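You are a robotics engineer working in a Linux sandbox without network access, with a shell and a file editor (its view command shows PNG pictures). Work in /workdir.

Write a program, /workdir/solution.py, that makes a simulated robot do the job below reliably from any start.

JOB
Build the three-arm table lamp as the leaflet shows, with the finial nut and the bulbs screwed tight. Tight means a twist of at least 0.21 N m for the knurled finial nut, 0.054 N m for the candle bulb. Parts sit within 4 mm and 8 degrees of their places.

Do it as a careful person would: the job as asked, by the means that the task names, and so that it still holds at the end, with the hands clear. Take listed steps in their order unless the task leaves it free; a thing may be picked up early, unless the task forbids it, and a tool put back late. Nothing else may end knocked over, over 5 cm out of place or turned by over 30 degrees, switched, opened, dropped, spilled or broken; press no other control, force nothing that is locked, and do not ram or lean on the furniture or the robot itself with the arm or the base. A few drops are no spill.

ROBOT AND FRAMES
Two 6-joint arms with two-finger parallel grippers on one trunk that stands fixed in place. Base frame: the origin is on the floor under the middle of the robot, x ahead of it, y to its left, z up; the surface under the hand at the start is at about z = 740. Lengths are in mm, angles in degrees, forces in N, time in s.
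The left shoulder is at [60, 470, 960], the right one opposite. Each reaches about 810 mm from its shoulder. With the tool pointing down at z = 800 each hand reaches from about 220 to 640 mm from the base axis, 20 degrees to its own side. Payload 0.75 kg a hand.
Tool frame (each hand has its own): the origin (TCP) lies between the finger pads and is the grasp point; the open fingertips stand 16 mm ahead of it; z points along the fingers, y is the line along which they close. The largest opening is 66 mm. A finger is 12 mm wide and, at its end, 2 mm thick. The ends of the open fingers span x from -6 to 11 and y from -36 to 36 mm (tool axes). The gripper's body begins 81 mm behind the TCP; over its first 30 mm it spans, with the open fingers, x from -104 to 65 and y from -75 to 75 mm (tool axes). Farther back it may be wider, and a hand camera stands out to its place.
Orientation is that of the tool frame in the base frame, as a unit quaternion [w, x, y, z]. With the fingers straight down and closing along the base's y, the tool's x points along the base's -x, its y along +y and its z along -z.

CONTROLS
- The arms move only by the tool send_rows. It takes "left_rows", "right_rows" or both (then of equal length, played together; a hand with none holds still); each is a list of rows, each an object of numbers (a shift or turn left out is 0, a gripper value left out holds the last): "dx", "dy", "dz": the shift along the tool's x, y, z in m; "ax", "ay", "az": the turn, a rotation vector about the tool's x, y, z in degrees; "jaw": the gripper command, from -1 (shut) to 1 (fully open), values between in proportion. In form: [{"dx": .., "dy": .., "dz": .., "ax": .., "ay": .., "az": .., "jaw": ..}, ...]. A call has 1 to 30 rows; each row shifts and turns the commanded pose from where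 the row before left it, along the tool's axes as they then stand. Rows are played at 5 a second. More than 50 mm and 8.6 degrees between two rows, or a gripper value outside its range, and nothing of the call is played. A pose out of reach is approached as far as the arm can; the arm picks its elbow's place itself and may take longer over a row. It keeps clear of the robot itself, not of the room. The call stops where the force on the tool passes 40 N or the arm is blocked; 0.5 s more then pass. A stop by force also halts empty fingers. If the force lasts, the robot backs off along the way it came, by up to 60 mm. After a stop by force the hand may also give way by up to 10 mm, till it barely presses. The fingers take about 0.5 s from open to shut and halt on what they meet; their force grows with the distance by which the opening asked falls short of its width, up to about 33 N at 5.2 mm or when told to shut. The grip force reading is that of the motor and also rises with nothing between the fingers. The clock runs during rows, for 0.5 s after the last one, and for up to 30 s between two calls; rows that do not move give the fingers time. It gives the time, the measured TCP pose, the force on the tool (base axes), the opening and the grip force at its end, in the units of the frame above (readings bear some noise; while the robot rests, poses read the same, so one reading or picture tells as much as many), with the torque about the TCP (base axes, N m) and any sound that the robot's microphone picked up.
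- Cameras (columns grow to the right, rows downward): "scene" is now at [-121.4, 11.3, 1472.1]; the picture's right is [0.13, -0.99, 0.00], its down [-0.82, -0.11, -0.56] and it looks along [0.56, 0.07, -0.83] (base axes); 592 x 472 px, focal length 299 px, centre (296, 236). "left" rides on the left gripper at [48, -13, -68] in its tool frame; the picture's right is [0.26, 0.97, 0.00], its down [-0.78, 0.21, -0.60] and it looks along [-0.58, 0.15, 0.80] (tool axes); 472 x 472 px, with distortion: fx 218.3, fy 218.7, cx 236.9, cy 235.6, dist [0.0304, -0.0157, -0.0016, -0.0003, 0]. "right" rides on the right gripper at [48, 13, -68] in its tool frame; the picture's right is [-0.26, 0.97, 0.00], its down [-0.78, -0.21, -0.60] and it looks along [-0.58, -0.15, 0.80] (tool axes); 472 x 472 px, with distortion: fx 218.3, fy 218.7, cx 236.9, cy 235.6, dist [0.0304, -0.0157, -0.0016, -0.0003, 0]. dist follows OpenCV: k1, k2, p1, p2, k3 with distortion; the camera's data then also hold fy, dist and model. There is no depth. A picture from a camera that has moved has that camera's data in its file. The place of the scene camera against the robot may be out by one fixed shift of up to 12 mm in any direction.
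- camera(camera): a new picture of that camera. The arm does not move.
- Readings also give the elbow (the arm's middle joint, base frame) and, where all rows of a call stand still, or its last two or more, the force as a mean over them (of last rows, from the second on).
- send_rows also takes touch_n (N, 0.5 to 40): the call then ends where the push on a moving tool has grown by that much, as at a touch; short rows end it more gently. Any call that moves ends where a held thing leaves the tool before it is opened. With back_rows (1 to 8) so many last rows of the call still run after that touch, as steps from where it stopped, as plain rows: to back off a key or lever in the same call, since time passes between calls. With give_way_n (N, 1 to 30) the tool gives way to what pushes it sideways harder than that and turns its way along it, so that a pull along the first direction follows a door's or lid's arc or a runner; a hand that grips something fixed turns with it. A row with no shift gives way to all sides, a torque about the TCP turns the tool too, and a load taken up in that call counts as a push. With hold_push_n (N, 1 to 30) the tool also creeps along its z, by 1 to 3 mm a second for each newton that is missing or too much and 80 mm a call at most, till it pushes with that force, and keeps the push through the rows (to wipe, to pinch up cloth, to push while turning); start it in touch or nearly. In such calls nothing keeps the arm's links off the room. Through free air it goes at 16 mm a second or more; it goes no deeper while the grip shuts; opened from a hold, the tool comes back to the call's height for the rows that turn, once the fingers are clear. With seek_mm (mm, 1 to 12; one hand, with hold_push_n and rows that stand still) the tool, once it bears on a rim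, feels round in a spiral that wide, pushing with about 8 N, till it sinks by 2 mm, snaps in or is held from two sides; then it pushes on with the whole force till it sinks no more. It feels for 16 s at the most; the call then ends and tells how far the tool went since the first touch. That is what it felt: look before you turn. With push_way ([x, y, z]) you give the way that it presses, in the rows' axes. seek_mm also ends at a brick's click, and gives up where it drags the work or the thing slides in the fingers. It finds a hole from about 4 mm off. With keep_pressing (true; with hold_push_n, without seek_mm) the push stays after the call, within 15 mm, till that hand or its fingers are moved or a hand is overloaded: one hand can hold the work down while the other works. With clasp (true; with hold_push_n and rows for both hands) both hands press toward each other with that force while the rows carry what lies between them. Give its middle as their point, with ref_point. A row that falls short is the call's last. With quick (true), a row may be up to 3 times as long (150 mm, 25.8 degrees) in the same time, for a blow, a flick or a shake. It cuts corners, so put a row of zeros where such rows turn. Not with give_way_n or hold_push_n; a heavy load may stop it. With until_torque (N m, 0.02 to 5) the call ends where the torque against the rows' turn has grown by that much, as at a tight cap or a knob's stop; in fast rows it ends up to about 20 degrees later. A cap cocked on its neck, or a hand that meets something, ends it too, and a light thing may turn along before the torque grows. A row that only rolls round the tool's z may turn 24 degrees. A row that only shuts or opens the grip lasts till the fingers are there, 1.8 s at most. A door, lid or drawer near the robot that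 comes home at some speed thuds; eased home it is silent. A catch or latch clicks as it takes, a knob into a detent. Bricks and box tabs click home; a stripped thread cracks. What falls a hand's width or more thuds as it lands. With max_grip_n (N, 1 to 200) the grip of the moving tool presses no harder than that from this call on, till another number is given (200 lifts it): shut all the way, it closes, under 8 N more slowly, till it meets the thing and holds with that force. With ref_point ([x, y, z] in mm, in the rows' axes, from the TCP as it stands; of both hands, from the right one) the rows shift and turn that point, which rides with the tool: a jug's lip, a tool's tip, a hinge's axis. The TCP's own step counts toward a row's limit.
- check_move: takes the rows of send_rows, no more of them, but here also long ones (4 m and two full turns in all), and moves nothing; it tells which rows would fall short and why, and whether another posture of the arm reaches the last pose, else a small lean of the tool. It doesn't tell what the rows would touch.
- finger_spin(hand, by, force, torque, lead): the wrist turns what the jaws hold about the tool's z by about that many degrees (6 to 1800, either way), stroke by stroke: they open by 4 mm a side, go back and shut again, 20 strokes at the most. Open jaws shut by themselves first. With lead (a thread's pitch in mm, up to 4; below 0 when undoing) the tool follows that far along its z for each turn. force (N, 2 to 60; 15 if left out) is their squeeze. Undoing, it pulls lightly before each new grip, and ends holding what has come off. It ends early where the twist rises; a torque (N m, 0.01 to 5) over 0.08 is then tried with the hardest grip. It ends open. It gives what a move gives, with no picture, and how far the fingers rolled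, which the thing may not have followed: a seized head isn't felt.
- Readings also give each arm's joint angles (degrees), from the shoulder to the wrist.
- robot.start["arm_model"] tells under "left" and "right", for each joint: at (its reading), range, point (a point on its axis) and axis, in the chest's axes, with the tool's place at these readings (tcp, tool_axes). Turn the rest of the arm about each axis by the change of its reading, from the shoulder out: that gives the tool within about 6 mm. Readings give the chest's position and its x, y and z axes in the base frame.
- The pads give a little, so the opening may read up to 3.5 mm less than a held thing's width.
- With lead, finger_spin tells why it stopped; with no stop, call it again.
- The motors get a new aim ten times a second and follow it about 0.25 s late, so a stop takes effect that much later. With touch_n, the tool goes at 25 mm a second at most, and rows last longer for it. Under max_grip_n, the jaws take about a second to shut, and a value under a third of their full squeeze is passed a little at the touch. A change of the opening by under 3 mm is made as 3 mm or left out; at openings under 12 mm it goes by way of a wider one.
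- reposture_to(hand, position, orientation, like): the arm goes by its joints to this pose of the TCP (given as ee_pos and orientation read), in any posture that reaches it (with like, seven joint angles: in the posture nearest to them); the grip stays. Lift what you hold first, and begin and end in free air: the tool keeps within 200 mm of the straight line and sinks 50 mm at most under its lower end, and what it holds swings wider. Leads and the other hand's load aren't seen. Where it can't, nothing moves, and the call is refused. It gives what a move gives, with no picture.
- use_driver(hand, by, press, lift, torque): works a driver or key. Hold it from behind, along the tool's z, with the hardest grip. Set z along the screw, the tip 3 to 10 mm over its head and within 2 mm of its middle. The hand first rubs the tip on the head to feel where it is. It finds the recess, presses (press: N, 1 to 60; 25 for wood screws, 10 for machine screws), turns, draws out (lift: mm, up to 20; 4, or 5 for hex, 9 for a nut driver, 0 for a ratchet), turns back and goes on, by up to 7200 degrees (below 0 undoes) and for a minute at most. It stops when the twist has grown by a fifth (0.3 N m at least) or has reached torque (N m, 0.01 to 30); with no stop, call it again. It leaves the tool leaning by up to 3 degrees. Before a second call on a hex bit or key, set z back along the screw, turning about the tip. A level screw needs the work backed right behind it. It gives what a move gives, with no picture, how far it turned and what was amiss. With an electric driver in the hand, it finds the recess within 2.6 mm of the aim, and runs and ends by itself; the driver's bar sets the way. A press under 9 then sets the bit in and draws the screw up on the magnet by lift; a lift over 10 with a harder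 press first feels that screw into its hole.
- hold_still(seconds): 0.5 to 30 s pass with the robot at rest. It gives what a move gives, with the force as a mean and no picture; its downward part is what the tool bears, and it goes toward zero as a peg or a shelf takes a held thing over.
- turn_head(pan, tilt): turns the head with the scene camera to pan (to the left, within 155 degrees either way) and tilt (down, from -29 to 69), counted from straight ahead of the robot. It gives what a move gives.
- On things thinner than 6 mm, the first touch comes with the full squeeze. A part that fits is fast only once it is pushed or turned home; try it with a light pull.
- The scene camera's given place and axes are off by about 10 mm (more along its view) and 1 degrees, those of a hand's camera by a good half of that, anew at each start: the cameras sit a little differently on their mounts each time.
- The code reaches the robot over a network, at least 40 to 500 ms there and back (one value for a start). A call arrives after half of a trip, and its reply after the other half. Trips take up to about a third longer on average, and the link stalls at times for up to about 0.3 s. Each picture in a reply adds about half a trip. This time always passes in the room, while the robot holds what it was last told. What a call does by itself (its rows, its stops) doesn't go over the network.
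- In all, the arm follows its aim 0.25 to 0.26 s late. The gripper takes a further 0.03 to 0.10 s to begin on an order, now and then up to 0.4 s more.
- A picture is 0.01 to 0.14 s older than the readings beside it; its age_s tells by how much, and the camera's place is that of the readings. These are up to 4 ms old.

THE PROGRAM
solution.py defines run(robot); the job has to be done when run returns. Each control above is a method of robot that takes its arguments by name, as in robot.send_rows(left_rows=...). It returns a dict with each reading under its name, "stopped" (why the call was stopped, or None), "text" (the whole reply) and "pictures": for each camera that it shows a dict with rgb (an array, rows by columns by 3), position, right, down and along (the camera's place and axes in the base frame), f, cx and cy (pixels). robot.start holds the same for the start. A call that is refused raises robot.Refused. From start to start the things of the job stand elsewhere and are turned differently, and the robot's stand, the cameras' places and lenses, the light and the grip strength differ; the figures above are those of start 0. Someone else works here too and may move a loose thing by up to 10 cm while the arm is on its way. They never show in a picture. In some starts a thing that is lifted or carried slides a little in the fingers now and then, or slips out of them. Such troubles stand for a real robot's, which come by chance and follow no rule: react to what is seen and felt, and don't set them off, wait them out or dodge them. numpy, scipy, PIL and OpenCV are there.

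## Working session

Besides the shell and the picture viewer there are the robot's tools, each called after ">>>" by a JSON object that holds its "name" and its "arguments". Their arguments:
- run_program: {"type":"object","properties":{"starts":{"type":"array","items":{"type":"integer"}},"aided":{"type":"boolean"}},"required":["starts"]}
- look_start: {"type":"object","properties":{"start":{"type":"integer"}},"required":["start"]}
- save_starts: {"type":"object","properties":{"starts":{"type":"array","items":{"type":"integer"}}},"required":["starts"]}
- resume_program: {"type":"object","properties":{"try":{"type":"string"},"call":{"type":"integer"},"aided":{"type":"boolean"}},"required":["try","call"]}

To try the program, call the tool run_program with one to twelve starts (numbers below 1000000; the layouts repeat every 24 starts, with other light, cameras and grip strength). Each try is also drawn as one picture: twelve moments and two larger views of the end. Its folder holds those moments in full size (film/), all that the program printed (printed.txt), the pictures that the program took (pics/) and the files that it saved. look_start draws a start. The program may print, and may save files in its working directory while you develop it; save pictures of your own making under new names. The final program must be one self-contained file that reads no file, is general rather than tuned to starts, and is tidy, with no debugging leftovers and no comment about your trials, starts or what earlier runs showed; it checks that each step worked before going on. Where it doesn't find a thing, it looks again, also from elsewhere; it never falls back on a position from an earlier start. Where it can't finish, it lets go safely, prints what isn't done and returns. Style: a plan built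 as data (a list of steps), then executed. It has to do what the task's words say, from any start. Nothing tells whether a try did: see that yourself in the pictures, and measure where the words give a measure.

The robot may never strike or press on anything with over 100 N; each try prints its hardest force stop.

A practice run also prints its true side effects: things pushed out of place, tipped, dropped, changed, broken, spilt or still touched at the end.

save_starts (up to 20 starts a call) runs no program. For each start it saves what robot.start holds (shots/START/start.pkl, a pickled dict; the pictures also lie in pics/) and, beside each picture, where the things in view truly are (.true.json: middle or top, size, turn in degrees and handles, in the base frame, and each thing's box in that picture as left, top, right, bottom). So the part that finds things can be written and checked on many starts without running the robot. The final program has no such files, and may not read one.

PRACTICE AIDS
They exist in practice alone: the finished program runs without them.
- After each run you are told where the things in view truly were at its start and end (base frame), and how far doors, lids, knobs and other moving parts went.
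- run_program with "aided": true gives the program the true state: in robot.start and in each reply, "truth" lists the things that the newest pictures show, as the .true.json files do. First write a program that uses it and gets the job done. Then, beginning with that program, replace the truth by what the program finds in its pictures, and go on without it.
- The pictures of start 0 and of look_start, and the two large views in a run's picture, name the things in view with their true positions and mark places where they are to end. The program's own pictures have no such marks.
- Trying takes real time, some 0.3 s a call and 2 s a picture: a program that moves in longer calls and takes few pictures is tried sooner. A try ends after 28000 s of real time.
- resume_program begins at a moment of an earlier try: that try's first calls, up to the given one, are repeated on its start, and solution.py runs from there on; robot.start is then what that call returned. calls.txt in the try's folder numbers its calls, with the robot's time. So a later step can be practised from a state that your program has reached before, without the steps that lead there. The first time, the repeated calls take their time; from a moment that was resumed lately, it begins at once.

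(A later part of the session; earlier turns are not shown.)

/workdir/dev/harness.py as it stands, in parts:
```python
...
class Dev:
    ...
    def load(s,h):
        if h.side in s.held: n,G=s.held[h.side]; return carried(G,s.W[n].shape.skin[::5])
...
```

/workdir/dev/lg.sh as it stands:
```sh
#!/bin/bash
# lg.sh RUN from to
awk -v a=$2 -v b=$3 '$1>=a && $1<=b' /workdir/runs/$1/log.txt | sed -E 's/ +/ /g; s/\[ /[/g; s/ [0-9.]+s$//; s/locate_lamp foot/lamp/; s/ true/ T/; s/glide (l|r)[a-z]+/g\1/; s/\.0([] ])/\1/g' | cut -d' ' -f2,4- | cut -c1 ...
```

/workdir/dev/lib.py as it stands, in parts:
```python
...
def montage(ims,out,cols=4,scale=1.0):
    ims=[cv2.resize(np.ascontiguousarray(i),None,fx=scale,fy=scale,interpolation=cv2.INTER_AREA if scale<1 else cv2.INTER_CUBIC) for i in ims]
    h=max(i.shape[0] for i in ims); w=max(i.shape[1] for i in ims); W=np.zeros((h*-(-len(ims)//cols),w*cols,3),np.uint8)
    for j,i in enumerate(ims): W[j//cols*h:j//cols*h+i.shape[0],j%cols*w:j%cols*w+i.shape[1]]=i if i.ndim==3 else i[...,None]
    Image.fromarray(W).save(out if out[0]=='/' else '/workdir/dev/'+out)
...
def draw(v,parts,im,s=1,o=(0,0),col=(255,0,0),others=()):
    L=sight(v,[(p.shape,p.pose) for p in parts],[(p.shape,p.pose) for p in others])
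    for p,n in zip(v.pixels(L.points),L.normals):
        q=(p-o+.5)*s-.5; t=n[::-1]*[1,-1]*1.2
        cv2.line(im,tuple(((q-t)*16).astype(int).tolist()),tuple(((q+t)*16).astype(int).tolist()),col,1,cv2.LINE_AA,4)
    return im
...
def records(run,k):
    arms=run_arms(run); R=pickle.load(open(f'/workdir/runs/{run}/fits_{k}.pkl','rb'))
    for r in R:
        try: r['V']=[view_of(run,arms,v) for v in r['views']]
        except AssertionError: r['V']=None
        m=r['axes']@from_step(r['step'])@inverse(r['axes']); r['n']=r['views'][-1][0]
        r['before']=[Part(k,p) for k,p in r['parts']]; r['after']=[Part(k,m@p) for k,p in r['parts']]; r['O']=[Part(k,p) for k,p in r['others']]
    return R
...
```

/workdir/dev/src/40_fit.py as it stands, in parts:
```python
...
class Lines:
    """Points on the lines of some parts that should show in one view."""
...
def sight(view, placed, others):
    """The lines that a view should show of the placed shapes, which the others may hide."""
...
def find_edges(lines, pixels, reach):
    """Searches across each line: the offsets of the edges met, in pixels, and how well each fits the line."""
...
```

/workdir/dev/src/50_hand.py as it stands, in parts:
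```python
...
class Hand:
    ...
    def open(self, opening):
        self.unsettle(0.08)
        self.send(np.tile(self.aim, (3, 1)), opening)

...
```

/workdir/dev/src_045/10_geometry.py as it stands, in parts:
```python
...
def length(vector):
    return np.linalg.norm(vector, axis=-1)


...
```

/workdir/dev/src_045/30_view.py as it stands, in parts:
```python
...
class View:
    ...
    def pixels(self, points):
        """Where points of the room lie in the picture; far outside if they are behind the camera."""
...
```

View /workdir/dev/a.png

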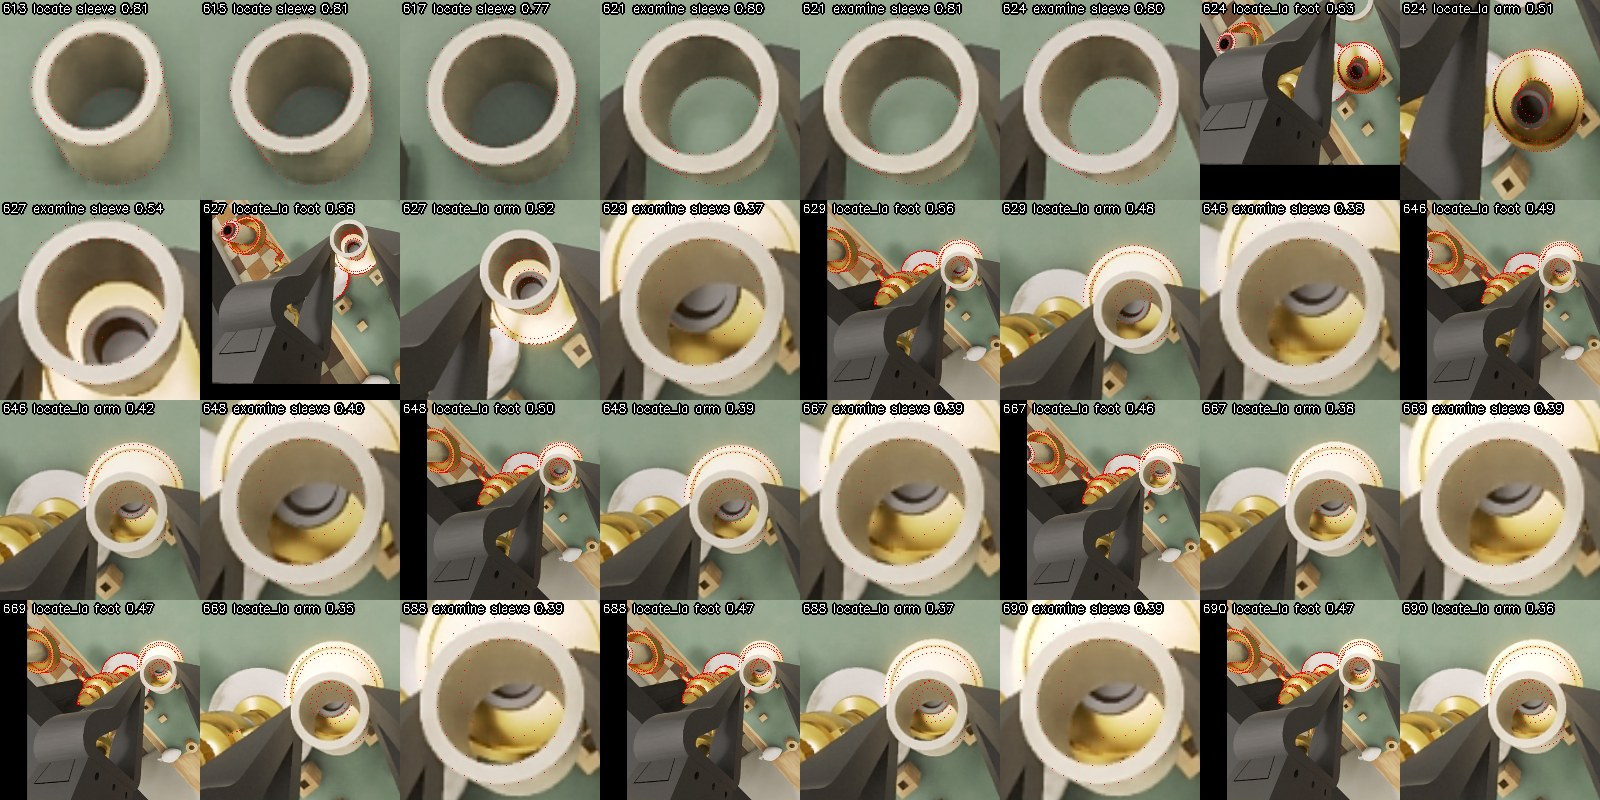

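```bash
cd /workdir/dev; export OPENBLAS_NUM_THREADS=1; cat > t7.py <<'E'
from lib import *
def marks_of(v,part,others):
    L=sight(v,[(part.shape,part.pose)],[(p.shape,p.pose) for p in others]); px=v.pixels(L.points)
    places,worth=find_edges(L,px,2.5); w=worth*np.exp(-.5*(places/1.2)**2); k=w.argmax(1); i=np.arange(len(k)); good=w[i,k]>.3
    return (px+places[i,k][:,None]*L.normals)[good],L.normals[good]
def still(m,v):
    px,n=m
    if len(px)<5: return -1
    places,worth=find_edges(Lines(v,px,n,np.zeros((len(px),2),int)),px,1.5)
    return np.mean((worth*(np.abs(places)<.7)).max(1)>.3)
if __name__=='__main__':
  for run in sys.argv[1:]:
    for f in sorted(glob.glob(f'/workdir/runs/{run}/fits_*.pkl'),key=lambda f:int(f.split('_')[-1][:-4])):
        k=int(f.split('_')[-1][:-4])
        if k==0: continue
        m=None; line=''; lastn=None
        for r in records(run,k):
            if r['who'] in('locate','confirm'): 
                if line: print(run[:3],run[-1],k,line)
                m=None; line=''
            if r['who']!='examine' or r['V'] is None: continue
            v=r['V'][-1]; p=r['after'][0]
            if m is None or r['n']==lastn:
                m=marks_of(v,p,r['O']); line=f"{p.kind} @{r['n']} n{len(m[0])}:"; lastn=r['n']
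            else: line+=f" {still(m,v):.2f}"+('*' if length(r['step'][3:])>3 or length(r['step'][:3])>2 else '')
        if line: print(run[:3],run[-1],k,line)
E
python3 t7.py 044_start0 044_start3 044_start5 044_start6 047_start3 048_start6 | cut -c1-220
```

```text
044 0 1 stem @59 n88: 0.89 0.95 0.91 0.90 0.91 0.20
044 0 2 bead @86 n18: 0.83 0.72 0.72 0.72 0.72 0.72 0.50 0.50 0.50 0.50 0.44 0.72 0.61 0.61* 0.61* 0.56 0.22* 0.17 0.22
044 0 3 cover @144 n63: 0.90 0.92
044 0 4 nut @182 n44: 0.80 0.11
044 3 1 stem @80 n82: 0.88 0.87 0.87 0.84 0.24* 0.34* 0.22 0.26 0.24 0.23
044 3 2 bead @117 n10: 0.50 0.70 0.60 0.50* 0.50 0.70* 0.70 0.70 0.70 0.60 0.30 0.50 0.40* 0.20 0.50
044 3 3 cover @167 n76: 0.95 0.92
044 3 4 sleeve @228 n87: 0.98 0.95
044 3 4 nut @249 n58: 0.83 0.72
044 3 4 nut @292 n51: 0.90 0.90
044 3 5 hub @312 n105: 0.89 0.90 0.90 0.87 0.91 0.76
044 3 6 arm @341 n59: 0.78 0.78 0.76 0.73 0.63
044 3 7 arm @366 n56: 0.45 0.46 0.39 0.39 0.41
044 3 8 arm @392 n116: 0.30* 0.34 0.30 0.36 0.28
044 5 1 stem @59 n59: 0.95 0.95 0.92 0.95 0.93 0.51
044 5 2 bead @86 n9: 1.00 0.67 0.67 0.67* 1.00 1.00 0.78 0.67 0.78 0.67 0.67 0.67 0.67 0.44 0.56 0.56 0.56 0.56 0.44* 0.67* 0.44 0.33 0.67 0.78 0.67 0.44 0.78 0.56 0.33 0.78 0.67 0.44 0.56 0.67 0.67 0.44* 0.56* 0.67* 0.3
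044 6 1 stem @59 n92: 0.92 0.97 0.98 0.96 0.98 0.40
044 6 2 bead @87 n29: 0.86* 1.00 0.97 1.00* 0.86 0.62*
044 6 3 cover @116 n75: 0.93 0.99
044 6 4 sleeve @176 n64: 0.91 0.89
044 6 4 sleeve @196 n80: 0.93 0.93
044 6 4 nut @217 n57: 0.95 0.84
044 6 5 hub @237 n134: 0.97 0.99 0.93 0.93 0.96 0.84
044 6 6 arm @265 n89: 0.75 0.67 0.69 0.70 0.66
044 6 7 arm @290 n149: 0.83 0.87 0.78 0.70 0.42
044 6 8 arm @315 n135: 0.74 0.64 0.61 0.59 0.54
047 3 10 cover @420 n73: 0.36 0.37
047 3 10 cover @440 n52: 0.92 0.96 0.92 0.85
047 3 11 nut @473 n32: 0.66* 0.75 0.84 0.34* 0.38
047 3 13 pan @666 n173: 0.92 0.92 0.87 0.24* 0.23
047 3 14 pan @699 n217: 0.96 1.00 1.00 0.88 0.88
047 3 15 pan @731 n220: 0.95 0.94 0.94 0.82 0.73
047 3 16 sleeve @767 n81: 0.94 0.94 0.95 0.95 0.93
047 3 17 sleeve @794 n72: 0.99 0.94 0.94 0.92 0.89
047 3 18 sleeve @823 n72: 0.69 0.71 0.72 0.72 0.65
047 3 19 bulb @853 n53: 0.79 0.75 0.72 0.47
048 6 10 cover @341 n53: 0.81 0.87 0.85 0.91
048 6 11 nut @374 n70: 0.81 0.76 0.79
048 6 13 pan @500 n150: 0.95 0.95 0.96 0.75 0.44
048 6 14 pan @530 n147: 0.98 0.98 0.99 0.71 0.65
048 6 15 pan @559 n193: 0.97 0.98 0.97 0.83 0.80
048 6 16 sleeve @590 n90: 0.97 0.97 0.99 0.90 0.88
048 6 17 sleeve @621 n97: 0.97 0.98* 0.92 0.93 0.93 0.92 0.92 0.94 0.93 0.91 0.92 0.95 0.88 0.92 0.95 0.94 0.93 0.94 0.93 0.93 0.94 0.93 0.93 0.93 0.93 0.94
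```

```bash
cd /workdir/dev; export OPENBLAS_NUM_THREADS=1; cat > t8.py <<'E'
from lib import *
ims=[]
for run,k,ns in (('047_start3',11,(469,473,476,479,481)),('048_start6',11,(374,377)),('044_start6',2,(87,)),('047_start3',10,(420,423)),('044_start3',8,(392,395))):
    for n in ns:
        R=[r for r in records(run,k) if r['n']==n and r['who'] in('examine','locate')]
        if not R: continue
        r=R[-1]; v=r['V'][-1]; s=2.2; o=np.array([150,90]) 
        im=cv2.resize(np.clip((v.rgb[o[1]:o[1]+180,o[0]:o[0]+180]/255)**.7*255,0,255).astype(np.uint8),None,fx=s,fy=s,interpolation=cv2.INTER_CUBIC)
        draw(v,r['after'],im,s,o); cv2.putText(im,f"{run[:3]} {n} {r['support']:.2f}",(3,14),0,.5,(255,255,255),1); ims.append(im)
montage(ims,'a.png',4)
E
python3 t8.py
```

```text
(no output)
```

View /workdir/dev/a.png

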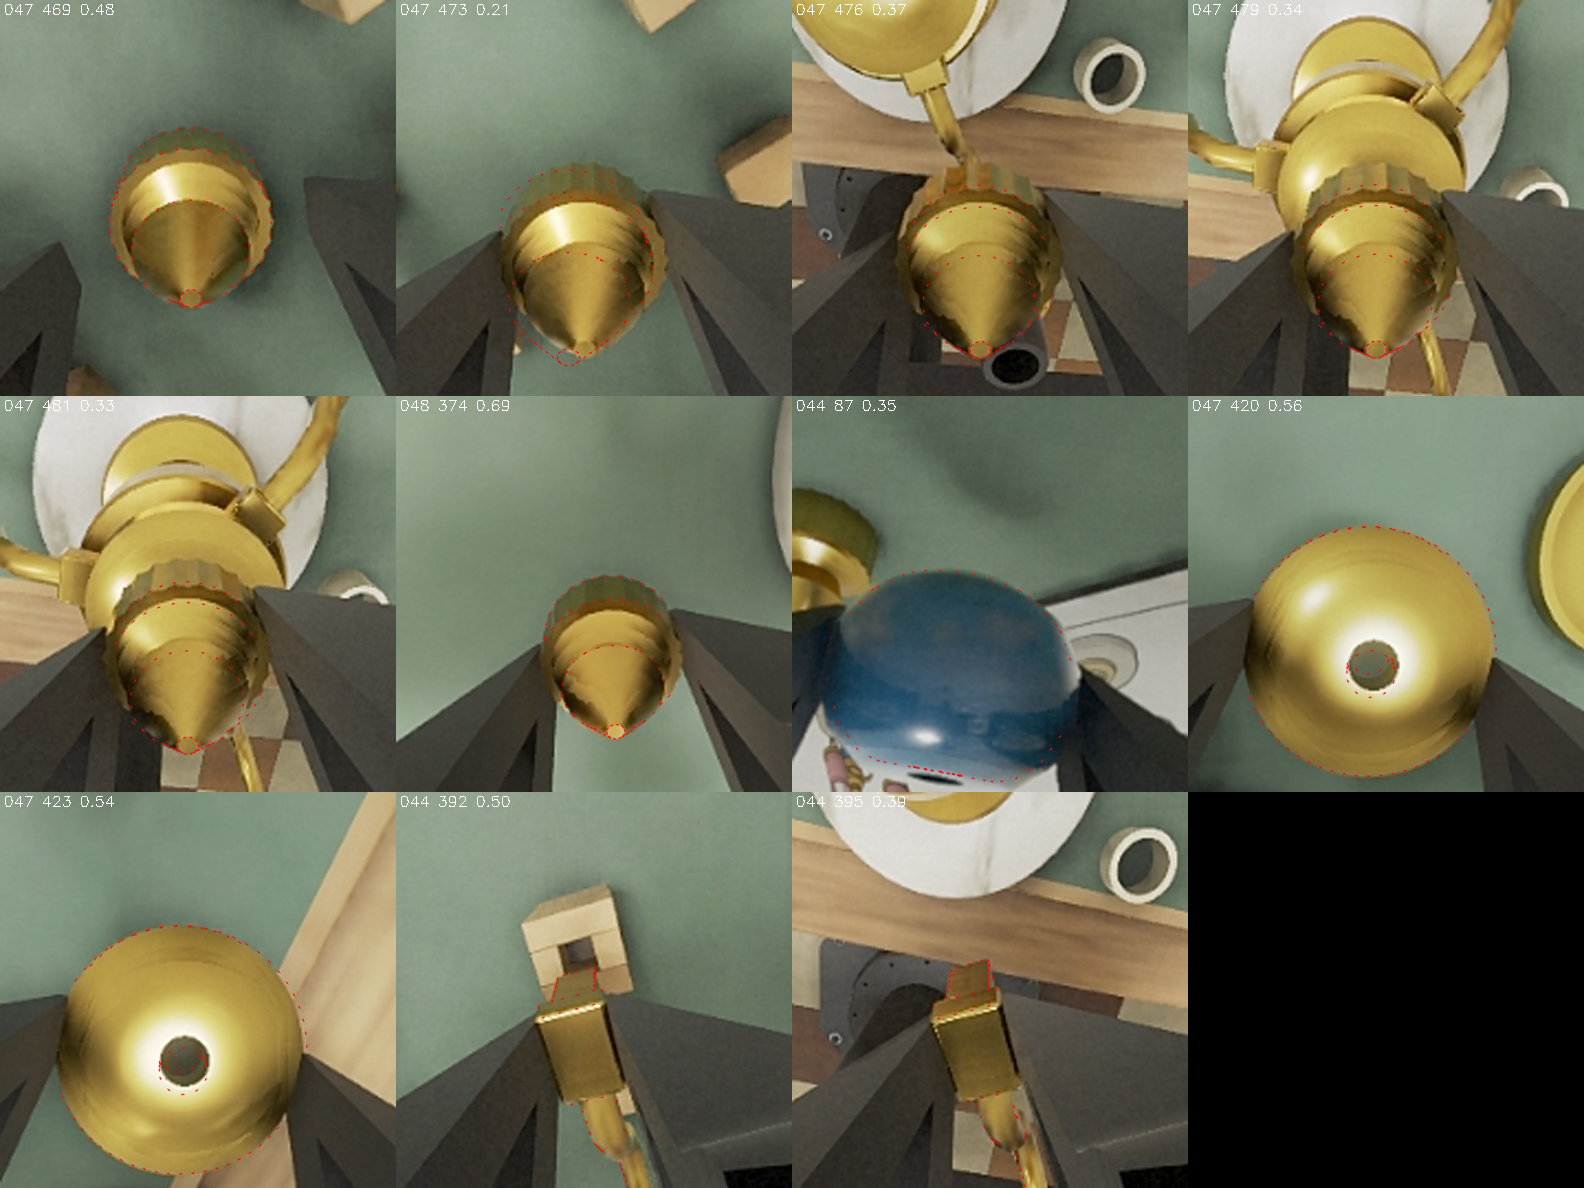

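```bash
cd /workdir/dev; ./lg.sh 048_start6 385 398 | cut -c1-140; ./lg.sh 048_start6 461 490 | cut -c1-140; ./lg.sh 047_start3 556 568 | cut -c1-140;  ./lg.sh 047_start3 644 688 | cut -c1-140
```

```text
385 gr [386.1 -127 926.5] miss [0.7 0.1 6.7] 0.8 F [0.4 0.6 15] w 26.7
385 PECK nut [0 0] [0.9 0.3 0.1] False
388 twirl right -220 q6 147 z 925.7 twist 0.04 F [2.6 2.3 -6.8] w 26.7
389 gr [383.5 -137.8 926.6] miss [-3 -2.8 -8.1] 1.3 F [-0.1 0.6 -16.5] w 26.7
390 gr [382.8 -137.8 926.6] miss [-0.7 0 0] 0.2 F [5.1 6.2 -9.7] w 26.7
392 gr [385.5 -139.8 984.6] miss [0.4 -1.9 2.9] 0.3 F [0.1 0 -3.3] w 43.7
393 lamp [-4 -2.6 0 -0.1 -0.2 4.6] sup 0.49 T [380 -135 829] tilt 0 err [2.7 1.9 0]
393 confirm nut [-0.1 -0.2 -0.6 0 -0 0] sup 0.44
393 STEP 12 tighten nut cpu 5
395 swing right 1 [365.9 -146.1 980.7] [47 8 96 -2 61 -138] miss [-1 0.2 2.4]
396 lamp [-0.2 -0.6 0.2 0.2 -0.2 0.1] sup 0.59 T [380 -135 829] tilt 0 err [2.5 1.8 0.2]
396 follow_thread nut [0.1 0.3 0.1 -0 0 0] sup 0.51
397 gr [378.4 -133.6 923.4] miss [-0.9 -0 -3.2] 0.4 F [-3.9 -4.5 -0.5] w 65.8
398 shut right F [-3.9 -4.1 0.1] w 27 26.9
461 twirl right 280 q6 -141 z 920.8 twist -0.01 F [5.1 7.1 -0.6] w 40.0
462 lamp [0 0.1 -0.4 0.1 -0.1 -0.1] sup 0.54 T [380 -135 829] tilt 0 err [2.7 2.3 -0.4]
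462 follow_thread nut [-0 0.2 -0 -0 -0 0] sup 0.38
463 gr [380.7 -132.7 919.8] miss [1.2 0.2 -0] 0.2 F [-5 -5.9 -0.6] w 40.0
464 shut right F [-3.7 -4.1 0.4] w 26.9 26.8
465 twirl right -62 q6 -76 z 919.6 twist 0.04 F [-6.4 -6.2 -0.2] w 26.9
466 twirl right -62 q6 -15 z 919.4 twist 0.10 F [-5.9 -5.9 -0.3] w 26.9
467 twirl right -49 q6 34 z 919 twist 0.09 F [3.2 3.9 -1.2] w 26.9
468 twirl right -51 q6 84 z 919.2 twist 0.07 F [1.3 3.5 -0.9] w 26.9
469 twirl right -55 q6 138 z 918.9 twist 0.20 F [1 1.1 -5.2] w 26.9
472 twirl right 279 q6 -140 z 920 twist -0.02 F [-2.6 -2 1] w 39.8
473 lamp [-0 -0.1 -0.4 0.2 -0.2 -0.6] sup 0.58 T [380 -134 829] tilt 0 err [2.7 1.4 -0.4]
473 follow_thread nut [-0.1 0.5 0.1 -0 -0 0] sup 0.38
474 gr [380.3 -133.9 918.7] miss [0.8 -0.9 -0.1] 0.2 F [5.1 6.3 -1.1] w 39.8
475 shut right F [5.3 6 0] w 26.7 27.5
476 twirl right -62 q6 -76 z 919.6 twist 0.13 F [-3.2 -4.2 0.5] w 26.6
477 twirl right -42 q6 -35 z 919.7 twist 0.07 F [-0.5 -0.6 0.3] w 25.3
478 STOPPED stopped in row 8 (right hand): the held thing left the tool; the commanded pose is now the measured one
478 TROUBLE the right hand was stopped: stopped in row 8 (right hand): the held thing left the tool; the commanded pose is now the measured 
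480 gr [374.5 -137.1 963.3] miss [-1.1 -0.4 -12.2] 1.1 F [4.2 6 -0.5] w 40.0
481 swing right 1 [365.8 -146.3 967.3] [47 9 98 -2 58 -138] miss [-1.1 0 -3.1]
482 lamp [-0.7 -6.2 -0.4 -0.1 -0.1 -3.7] sup 0.40 T [379 -141 829] tilt 0 err [2.8 1.8 -0.4]
482 follow_thread nut [-0.1 -0.2 0.1 0 -0 0] sup 0.49
483 gr [379.3 -139.5 916.8] miss [0.5 -0.3 -1.8] 0.7 F [-4.8 -5.3 -1.1] w 65.9
484 shut right F [-4.5 -4.2 -0.2] w 27 27.4
485 twirl right -62 q6 -78 z 916.5 twist 0.20 F [-2.9 -1.5 -0.5] w 26.7
486 twirl right -29 q6 -51 z 916.5 twist 0.34 F [-2.9 -3.5 -0.4] w 26.7
489 gr [368 -146.8 969.2] miss [-0.5 0.2 -0.5] 0.2 F [4.5 4.9 -0.6] w 65.8
490 lamp [-0.6 -1.3 -1.4 0.2 -0.4 -5] sup 0.51 T [379 -142 829] tilt 0 err [2.7 1.9 -1.4]
490 STEP 13 mount pan 1 cpu 10
490 plan pan loose [345.5 177 754.7] -> [477 -172.7 888] right lean 45 camera down cost 15 [66 66]
556 gr [406.4 -64 928.6] miss [0.1 -0.1 5] 0.4 F [1.3 2.9 12.2] w 26.7
556 PECK nut [0.5 -1.2] [0.7 -1.2 -3.2] True
559 twirl right -220 q6 64 z 925.5 twist 0.01 F [8.4 9.2 0] w 26.6
560 gr [402 -64.9 926.7] miss [-1.5 -2.1 -7.9] 1.1 F [-2.4 -3.2 -15.2] w 26.6
561 gr [402 -65.3 926] miss [-0 -0.4 -0.7] 0.4 F [0.1 0.9 -12] w 26.6
563 gr [408.1 -65.9 975.4] miss [0.5 2 -0.2] 0.5 F [-7.9 -7.6 -2.5] w 43.5
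564 lamp [-3.1 -2 -0.5 -0.3 -0.7 -1.2] sup 0.50 T [400 -68 829] tilt 0 err [1.8 3.1 -0.5]
564 confirm nut [-0.4 1.2 0.7 0.1 -0.3 0] sup 0.55
564 STEP 12 tighten nut cpu 8
566 swing right 1 [382.7 -81.4 978.6] [51 20 80 -2 66 -139] miss [-3.3 -2.4 0.9]
567 lamp [0.8 -0.6 -0.1 -0.1 -0.4 0] sup 0.52 T [400 -68 829] tilt 0 err [2 2.9 -0.1]
567 follow_thread nut [-0.1 0.2 0.1 0 -0 -0] sup 0.54
568 gr [399.1 -65.4 925] miss [0.6 0.1 -1.3] 0.8 F [-7.1 -8 -2.1] w 65.6
644 lamp [0 -1.2 -0.6 -0.2 -0.5 -1.4] sup 0.51 T [400 -73 829] tilt 0 err [1.9 3.1 -0.6]
644 follow_thread nut [-0 0.2 -0.3 0 0 -0] sup 0.41
645 gr [397.1 -71 918.8] miss [-1.1 -0.9 -0.1] 0.4 F [-3.7 -3.1 0.9] w 39.7
646 shut right F [0.8 0.2 2.9] w 26.7 33.2
647 twirl right -62 q6 -78 z 918.6 twist 0.03 F [-5.3 -7.7 -0.1] w 26.7
648 twirl right -62 q6 -17 z 918.3 twist 0.05 F [-0.3 -0.5 3.7] w 26.7
649 twirl right -58 q6 38 z 918 twist 0.26 F [3.8 4.9 -7] w 26.7
650 twirl right -12 q6 49 z 918 twist 0.16 F [5.8 6.9 -1.6] w 26.4
651 twirl right -34 q6 81 z 918.3 twist 0.22 F [5.3 5 -6.9] w 26.9
652 twirl right -22 q6 101 z 918.3 twist 0.32 F [3.5 3.1 -8.5] w 26.7
655 gr [389.3 -86 973.5] miss [-0.7 0.1 2.8] 0.3 F [5.8 7.1 0.7] w 65.8
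656 lamp [-0.9 -1.6 0.9 -0.2 -0.6 -3.8] sup 0.52 T [399 -75 829] tilt 0 err [2.2 3.5 0.9]
656 STEP 13 mount pan 1 cpu 12
656 plan pan loose [358.8 187.1 754.8] -> [473 -139.9 889.6] right lean 45 camera down cost 19 [66 66]
657 swing right 3 [341.1 135.1 816.7] [65 49 71 -4 15 2] miss [3.7 -4.2 2.4]
658 locate pan [-0.5 -0.2 -0.1 -0 -0.2 0] sup 0.56 T [358 185 755] tilt 0 relerr [-1 -1.9 -1.1]
659 gr [345.2 160.3 785.3] miss [-1.6 -1.4 -4] 1 F [-4.4 -9.9 1.9] w 65.8
660 locate pan [0 -0 -0.2 -0 -0.1 0] sup 0.51 T [358 185 755] tilt 0 relerr [-1 -2 -1.3]
661 gr [351.9 174.5 772] miss [-0.7 -0.1 -2.9] 0.3 F [-5 -10.2 3.2] w 65.8
662 locate pan [-0.1 0.3 -0.1 -0 -0 -0] sup 0.48 T [358 185 755] tilt 0 relerr [-1.1 -1.7 -1.1]
663 gr [354.9 180.9 766.3] miss [-0.6 -0.4 -1.7] 0.2 F [-5.7 -10.2 2.5] w 65.8
664 shut right F [-2.2 -4.3 1.5] w 57 32.9
665 gr [356.7 181.7 806.7] miss [0.8 0.5 -4.7] 0.4 F [5.4 12 -5.5] w 57.0
666 examine pan [-0.6 -0.4 0.6 -0.1 0.2 0.1] sup 0.52 T [359 185 795] tilt 0 relerr [-0.3 -0.6 -0.7]
666 examine pan [-0.5 -0.3 0.4 -0.1 0.2 0.1] sup 0.52 T [359 185 795] tilt 0 relerr [-0.3 -0.7 -0.6]
666 plan pan held [359.9 188.1 795.2] -> [473 -139.9 889.6] right lean 45 camera down cost 2 [0 66]
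667 swing right 3 [479 -92.3 971] [52 23 86 -42 46 66] miss [-8.8 4.5 -1.9]
668 examine pan [0 -0 0.1 -0 0 0] sup 0.40 T [483 -95 958] tilt 3 relerr [0.7 0.5 0.2]
668 lamp [0.8 -1.2 -0.2 0 0.1 -0.1] sup 0.54 T [399 -75 829] tilt 0 err [2.1 2.8 -0.1]
668 locate_lamp arm [0.1 0 0 -0 0.1 0] sup 0.54 T [445 -120 883] tilt 0 relerr [0.9 0.7 1.7]
669 gr [459.3 -141.2 964] miss [-7.4 0.8 -3.8] 2.5 F [4.7 5.9 -0.9] w 57.0
670 gr [459.4 -141.6 947.4] miss [-7.3 0.4 -5.3] 2.5 F [0.2 0.4 2.4] w 57.0
671 examine pan [-0 -0 0.1 -0 -0 0] sup 0.41 T [464 -144 934] tilt 2 relerr [0.4 1 1.2]
671 lamp [0.3 0.4 0 -0.2 0.1 1.1] sup 0.65 T [399 -75 829] tilt 0 err [1 1.4 -0.1]
671 locate_lamp arm [-0 -0.1 -0 -0 -0.1 -0] sup 0.63 T [445 -120 883] tilt 0 relerr [1.6 1.6 1.7]
672 gr [460.8 -140.2 941.7] miss [-6.1 1.6 -3.2] 1.9 F [-0.6 0.2 3.5] w 57.0
673 examine pan [-0 -0 0.1 -0 -0.3 0] sup 0.39 T [465 -143 929] tilt 1 relerr [1.3 2 0.9]
673 lamp [-0.1 0.2 0.2 -0.1 0.1 0.5] sup 0.62 T [399 -75 829] tilt 0 err [0.2 1 0.2]
673 locate_lamp arm [0 -0 -0 -0 -0 -0.1] sup 0.61 T [445 -120 883] tilt 0 relerr [2 1.9 1.6]
674 gr [462.3 -139.5 941.1] miss [-4.4 2.3 2.4] 1.8 F [-0.7 0.2 8.5] w 57.0
675 gr [462.3 -139.6 940.9] miss [-4.4 2.3 5] 1.8 F [-1.3 -1.9 9.1] w 57.0
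676 gr [464.1 -138.9 941] miss [-2.6 3 7.9] 1.6 F [-6.5 -5.3 10.7] w 57.0
676 PECK pan [0 0] [-2.8 3.2 0.9] False
677 gr [463 -140.9 953] miss [-3.7 0.9 -0.1] 1.6 F [0.3 0.3 -4.2] w 57.0
678 gr [462.7 -141 941.2] miss [-4 0.8 -3.9] 1.6 F [0.2 0 2.5] w 57.0
679 gr [465.6 -142.1 935.9] miss [-1.2 -0.3 -2.3] 1.5 F [2.7 1.6 2.8] w 57.0
680 gr [464.4 -143.8 932.5] miss [-2.3 -1.9 -2.9] 1.3 F [2.5 -0.2 2.9] w 57.0
680 PECK pan [0 0] [-2.6 -2 -7.7] True
681 gr [462.9 -146.1 917.4] miss [-1.2 -2.3 -0.8] 1.1 F [5.2 0.9 2.7] w 57.0
682 examine pan [-0 -0 -0 -0.1 -3.1 0.1] sup 0.38 T [467 -149 905] tilt 2 relerr [2.3 2 0.5]
683 gr [463.2 -145.8 907.4] miss [-1.5 -2.1 4.4] 1 F [-7 -8 7.3] w 57.0
684 examine pan [-0 -0 -0 0 -0.3 -0] sup 0.42 T [467 -149 895] tilt 0 relerr [2.6 1 0.4]
685 gr [463.7 -145.9 907.7] miss [0.2 -0.1 0.2] 0.9 F [1.3 0.2 4.7] w 57.0
687 gr [429.5 -150.5 946.8] miss [-1.7 0.3 1.1] 1 F [3.6 4.9 -2.3] w 65.9
688 lamp [-3 -4.4 0.4 -0.2 -0.2 -2] sup 0.49 T [399 -77 829] tilt 0 err [0.1 1.2 -0.1]
688 locate_lamp arm [-0 -0 -0.3 0 -0.3 -0.1] sup 0.54 T [442 -124 883] tilt 0 relerr [3.3 2.2 1.6]
688 confirm pan [-0.5 -0.7 0.6 -0.2 -0.1 -0] sup 0.71 T [467 -149 895] tilt 0 relerr [3 2.4 0.1]
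688 STEP 14 mount pan 2 cpu 14
688 plan pan loose [594.7 193.9 754.7] -> [302.9 -103.1 889] left lean 22 camera up cost 6 [66 66]
```

```bash
cd /workdir/dev; export OPENBLAS_NUM_THREADS=1; python3 - <<'E'
from lib import *
for m in pickle.load(open('/workdir/runs/047_start3/moves.pkl','rb')):
    if 655<=m['n']<=700: print(m['n'],m['side'][0],m['m1'].round(0),'trail',m['aim1']-m['m1'],'sag',m['lag0'][:6],m['way1'].astype(int))
E
```

```text
655 r [ 50.  20.  81.  -2.  65. 102.] trail [-0.61 -0.14  2.74 -0.36 -3.63 -1.42] sag [-0.53  0.5   2.02 -0.64 -2.84 -1.38] [ 1 -1  1 -1 -1  1]
657 r [65. 50. 71. -4. 15.  2.] trail [-0.63  2.25  1.43  3.15 -2.74 -4.2 ] sag [-0.71  0.61  2.32 -0.32 -3.34 -1.59] [-1  1  1  1 -1 -1]
659 r [66. 58. 60. -2. 18.  0.] trail [-0.58  2.09  0.82  2.   -2.73 -3.2 ] sag [-0.53  1.31  1.38  1.09 -2.82 -2.91] [ 1  1 -1  1  1 -1]
661 r [66. 63. 52. -2. 20. -0.] trail [-0.73  1.9   0.92  1.23 -2.51 -2.1 ] sag [-0.62  1.21  1.26  1.57 -2.88 -2.95] [-1  1 -1  1  1  1]
663 r [66. 66. 48. -1. 22. -0.] trail [-0.71  1.97  0.86  0.87 -2.63 -1.93] sag [-0.63  1.1   1.27  1.4  -2.81 -2.7 ] [-1  1 -1 -1  1  1]
665 r [66. 62. 48. -2. 26.  1.] trail [-0.76 -0.66  2.32  2.   -2.65 -3.19] sag [-0.63  1.1   1.27  1.4  -2.81 -2.7 ] [-1 -1  1  1  1 -1]
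667 r [ 52.  23.  86. -42.  46.  66.] trail [-0.97  0.12  2.19 -2.71 -2.78  1.88] sag [-0.66  0.66  1.59  1.73 -2.72 -2.82] [-1 -1  1 -1  1  1]
669 r [ 50.  15. 100. -47.  41.  72.] trail [-1.05  0.63  1.8  -3.4  -3.21  2.38] sag [-0.87  1.04  1.72  0.32 -2.91 -1.5 ] [-1 -1  1 -1 -1  1]
670 r [ 50.  16. 101. -49.  39.  75.] trail [-1.08  2.42  1.6  -4.38 -3.22  3.25] sag [-0.93  1.31  1.54 -0.56 -2.98 -0.72] [-1  1  1 -1 -1  1]
672 r [ 50.  17. 102. -51.  38.  76.] trail [-1.27  2.54  1.67 -4.17 -3.27  3.14] sag [-0.96  1.43  1.41 -1.18 -3.01 -0.17] [-1  1  1 -1 -1  1]
674 r [ 49.  17. 103. -53.  36.  77.] trail [-1.17  3.2   1.57 -4.4  -2.61  3.85] sag [-1.05  1.5   1.36 -1.71 -3.03  0.27] [-1  1  1 -1 -1  1]
675 r [ 50.  17. 103. -54.  36.  78.] trail [-1.31  3.45  1.51 -3.74 -2.36  3.73] sag [-1.05  1.5   1.36 -1.71 -3.03  0.27] [-1  1  1 -1  1  1]
676 r [ 49.  17. 103. -54.  36.  78.] trail [-1.18  3.46  1.31 -4.46 -2.62  4.45] sag [-1.05  1.5   1.36 -1.71 -3.03  0.27] [-1  1 -1 -1  1  1]
677 r [ 49.  16. 102. -50.  38.  74.] trail [-1.12  0.98  0.95 -4.19 -2.72  3.08] sag [-1.05  1.5   1.36 -1.71 -3.03  0.27] [-1 -1 -1  1  1 -1]
678 r [ 49.  17. 102. -52.  37.  76.] trail [-0.96  2.59  1.6  -4.63 -3.03  3.47] sag [-1.03  1.68  1.37 -2.39 -3.    0.8 ] [ 1  1  1 -1 -1  1]
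679 r [ 49.  17. 103. -54.  36.  78.] trail [-0.76  2.71  1.53 -4.78 -2.38  4.04] sag [-1.04  1.69  1.34 -2.91 -2.96  1.2 ] [-1  1  1 -1 -1  1]
680 r [ 49.  18. 103. -54.  36.  79.] trail [-0.68  2.78  1.4  -4.8  -2.46  3.64] sag [-1.04  1.69  1.34 -2.91 -2.96  1.2 ] [ 1  1  1 -1  1  1]
681 r [ 49.  18. 105. -58.  34.  83.] trail [-0.48  3.02  1.34 -4.74 -2.51  3.81] sag [-1.04  1.69  1.34 -2.91 -2.96  1.2 ] [ 1  1  1 -1 -1  1]
683 r [ 48.  20. 104. -53.  34.  78.] trail [-0.88  3.54  0.59 -4.47 -2.68  3.63] sag [-1.04  1.69  1.34 -2.91 -2.96  1.2 ] [-1  1 -1  1  1 -1]
685 r [ 48.  20. 104. -52.  34.  76.] trail [-0.87  2.66  1.15 -4.41 -2.57  3.2 ] sag [-1.04  1.69  1.34 -2.91 -2.96  1.2 ] [-1  1 -1  1  1 -1]
687 r [ 51.  12. 107. -47.  39.  72.] trail [-0.97  1.09  1.93 -4.18 -3.06  2.94] sag [-1.04  1.69  1.34 -2.91 -2.96  1.2 ] [ 1 -1  1  1  1 -1]
689 r [ -1. -22. 108.  -3.  95.   3.] trail [ 0.36  1.32  1.5  -1.47 -3.38 -0.28] sag [-1.06  1.85  1.37 -3.77 -3.08  1.94] [-1 -1  1  1  1 -1]
690 l [  36.   47.   67.  -21.   56. -119.] trail [ 0.05 -0.77  1.37 -0.53 -0.81 -0.47] sag [ 0.1  -0.23  0.53 -0.7   0.61 -0.18] [ 1  1 -1 -1 -1 -1]
692 l [  34.   49.   66.  -21.   52. -119.] trail [-0.22 -0.46  1.01 -0.34 -0.52 -0.16] sag [-0.06 -1.6   1.35 -0.46 -0.3  -0.29] [-1  1 -1  1 -1 -1]
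694 l [  34.   52.   65.  -21.   50. -119.] trail [-0.19 -0.4   0.93 -0.46 -0.19  0.17] sag [-0.09 -1.47  1.33 -0.44 -0.33 -0.15] [-1  1 -1 -1 -1  1]
696 l [  33.   54.   64.  -21.   49. -119.] trail [-0.23 -0.47  0.92 -0.53 -0.43  0.33] sag [-0.09 -1.4   1.32 -0.41 -0.22 -0.09] [-1  1 -1 -1 -1  1]
698 l [  33.   49.   63.  -20.   54. -122.] trail [-0.04 -2.52  1.16 -0.09 -0.36 -0.27] sag [-0.09 -1.4   1.32 -0.41 -0.22 -0.09] [ 1 -1 -1  1  1 -1]
```

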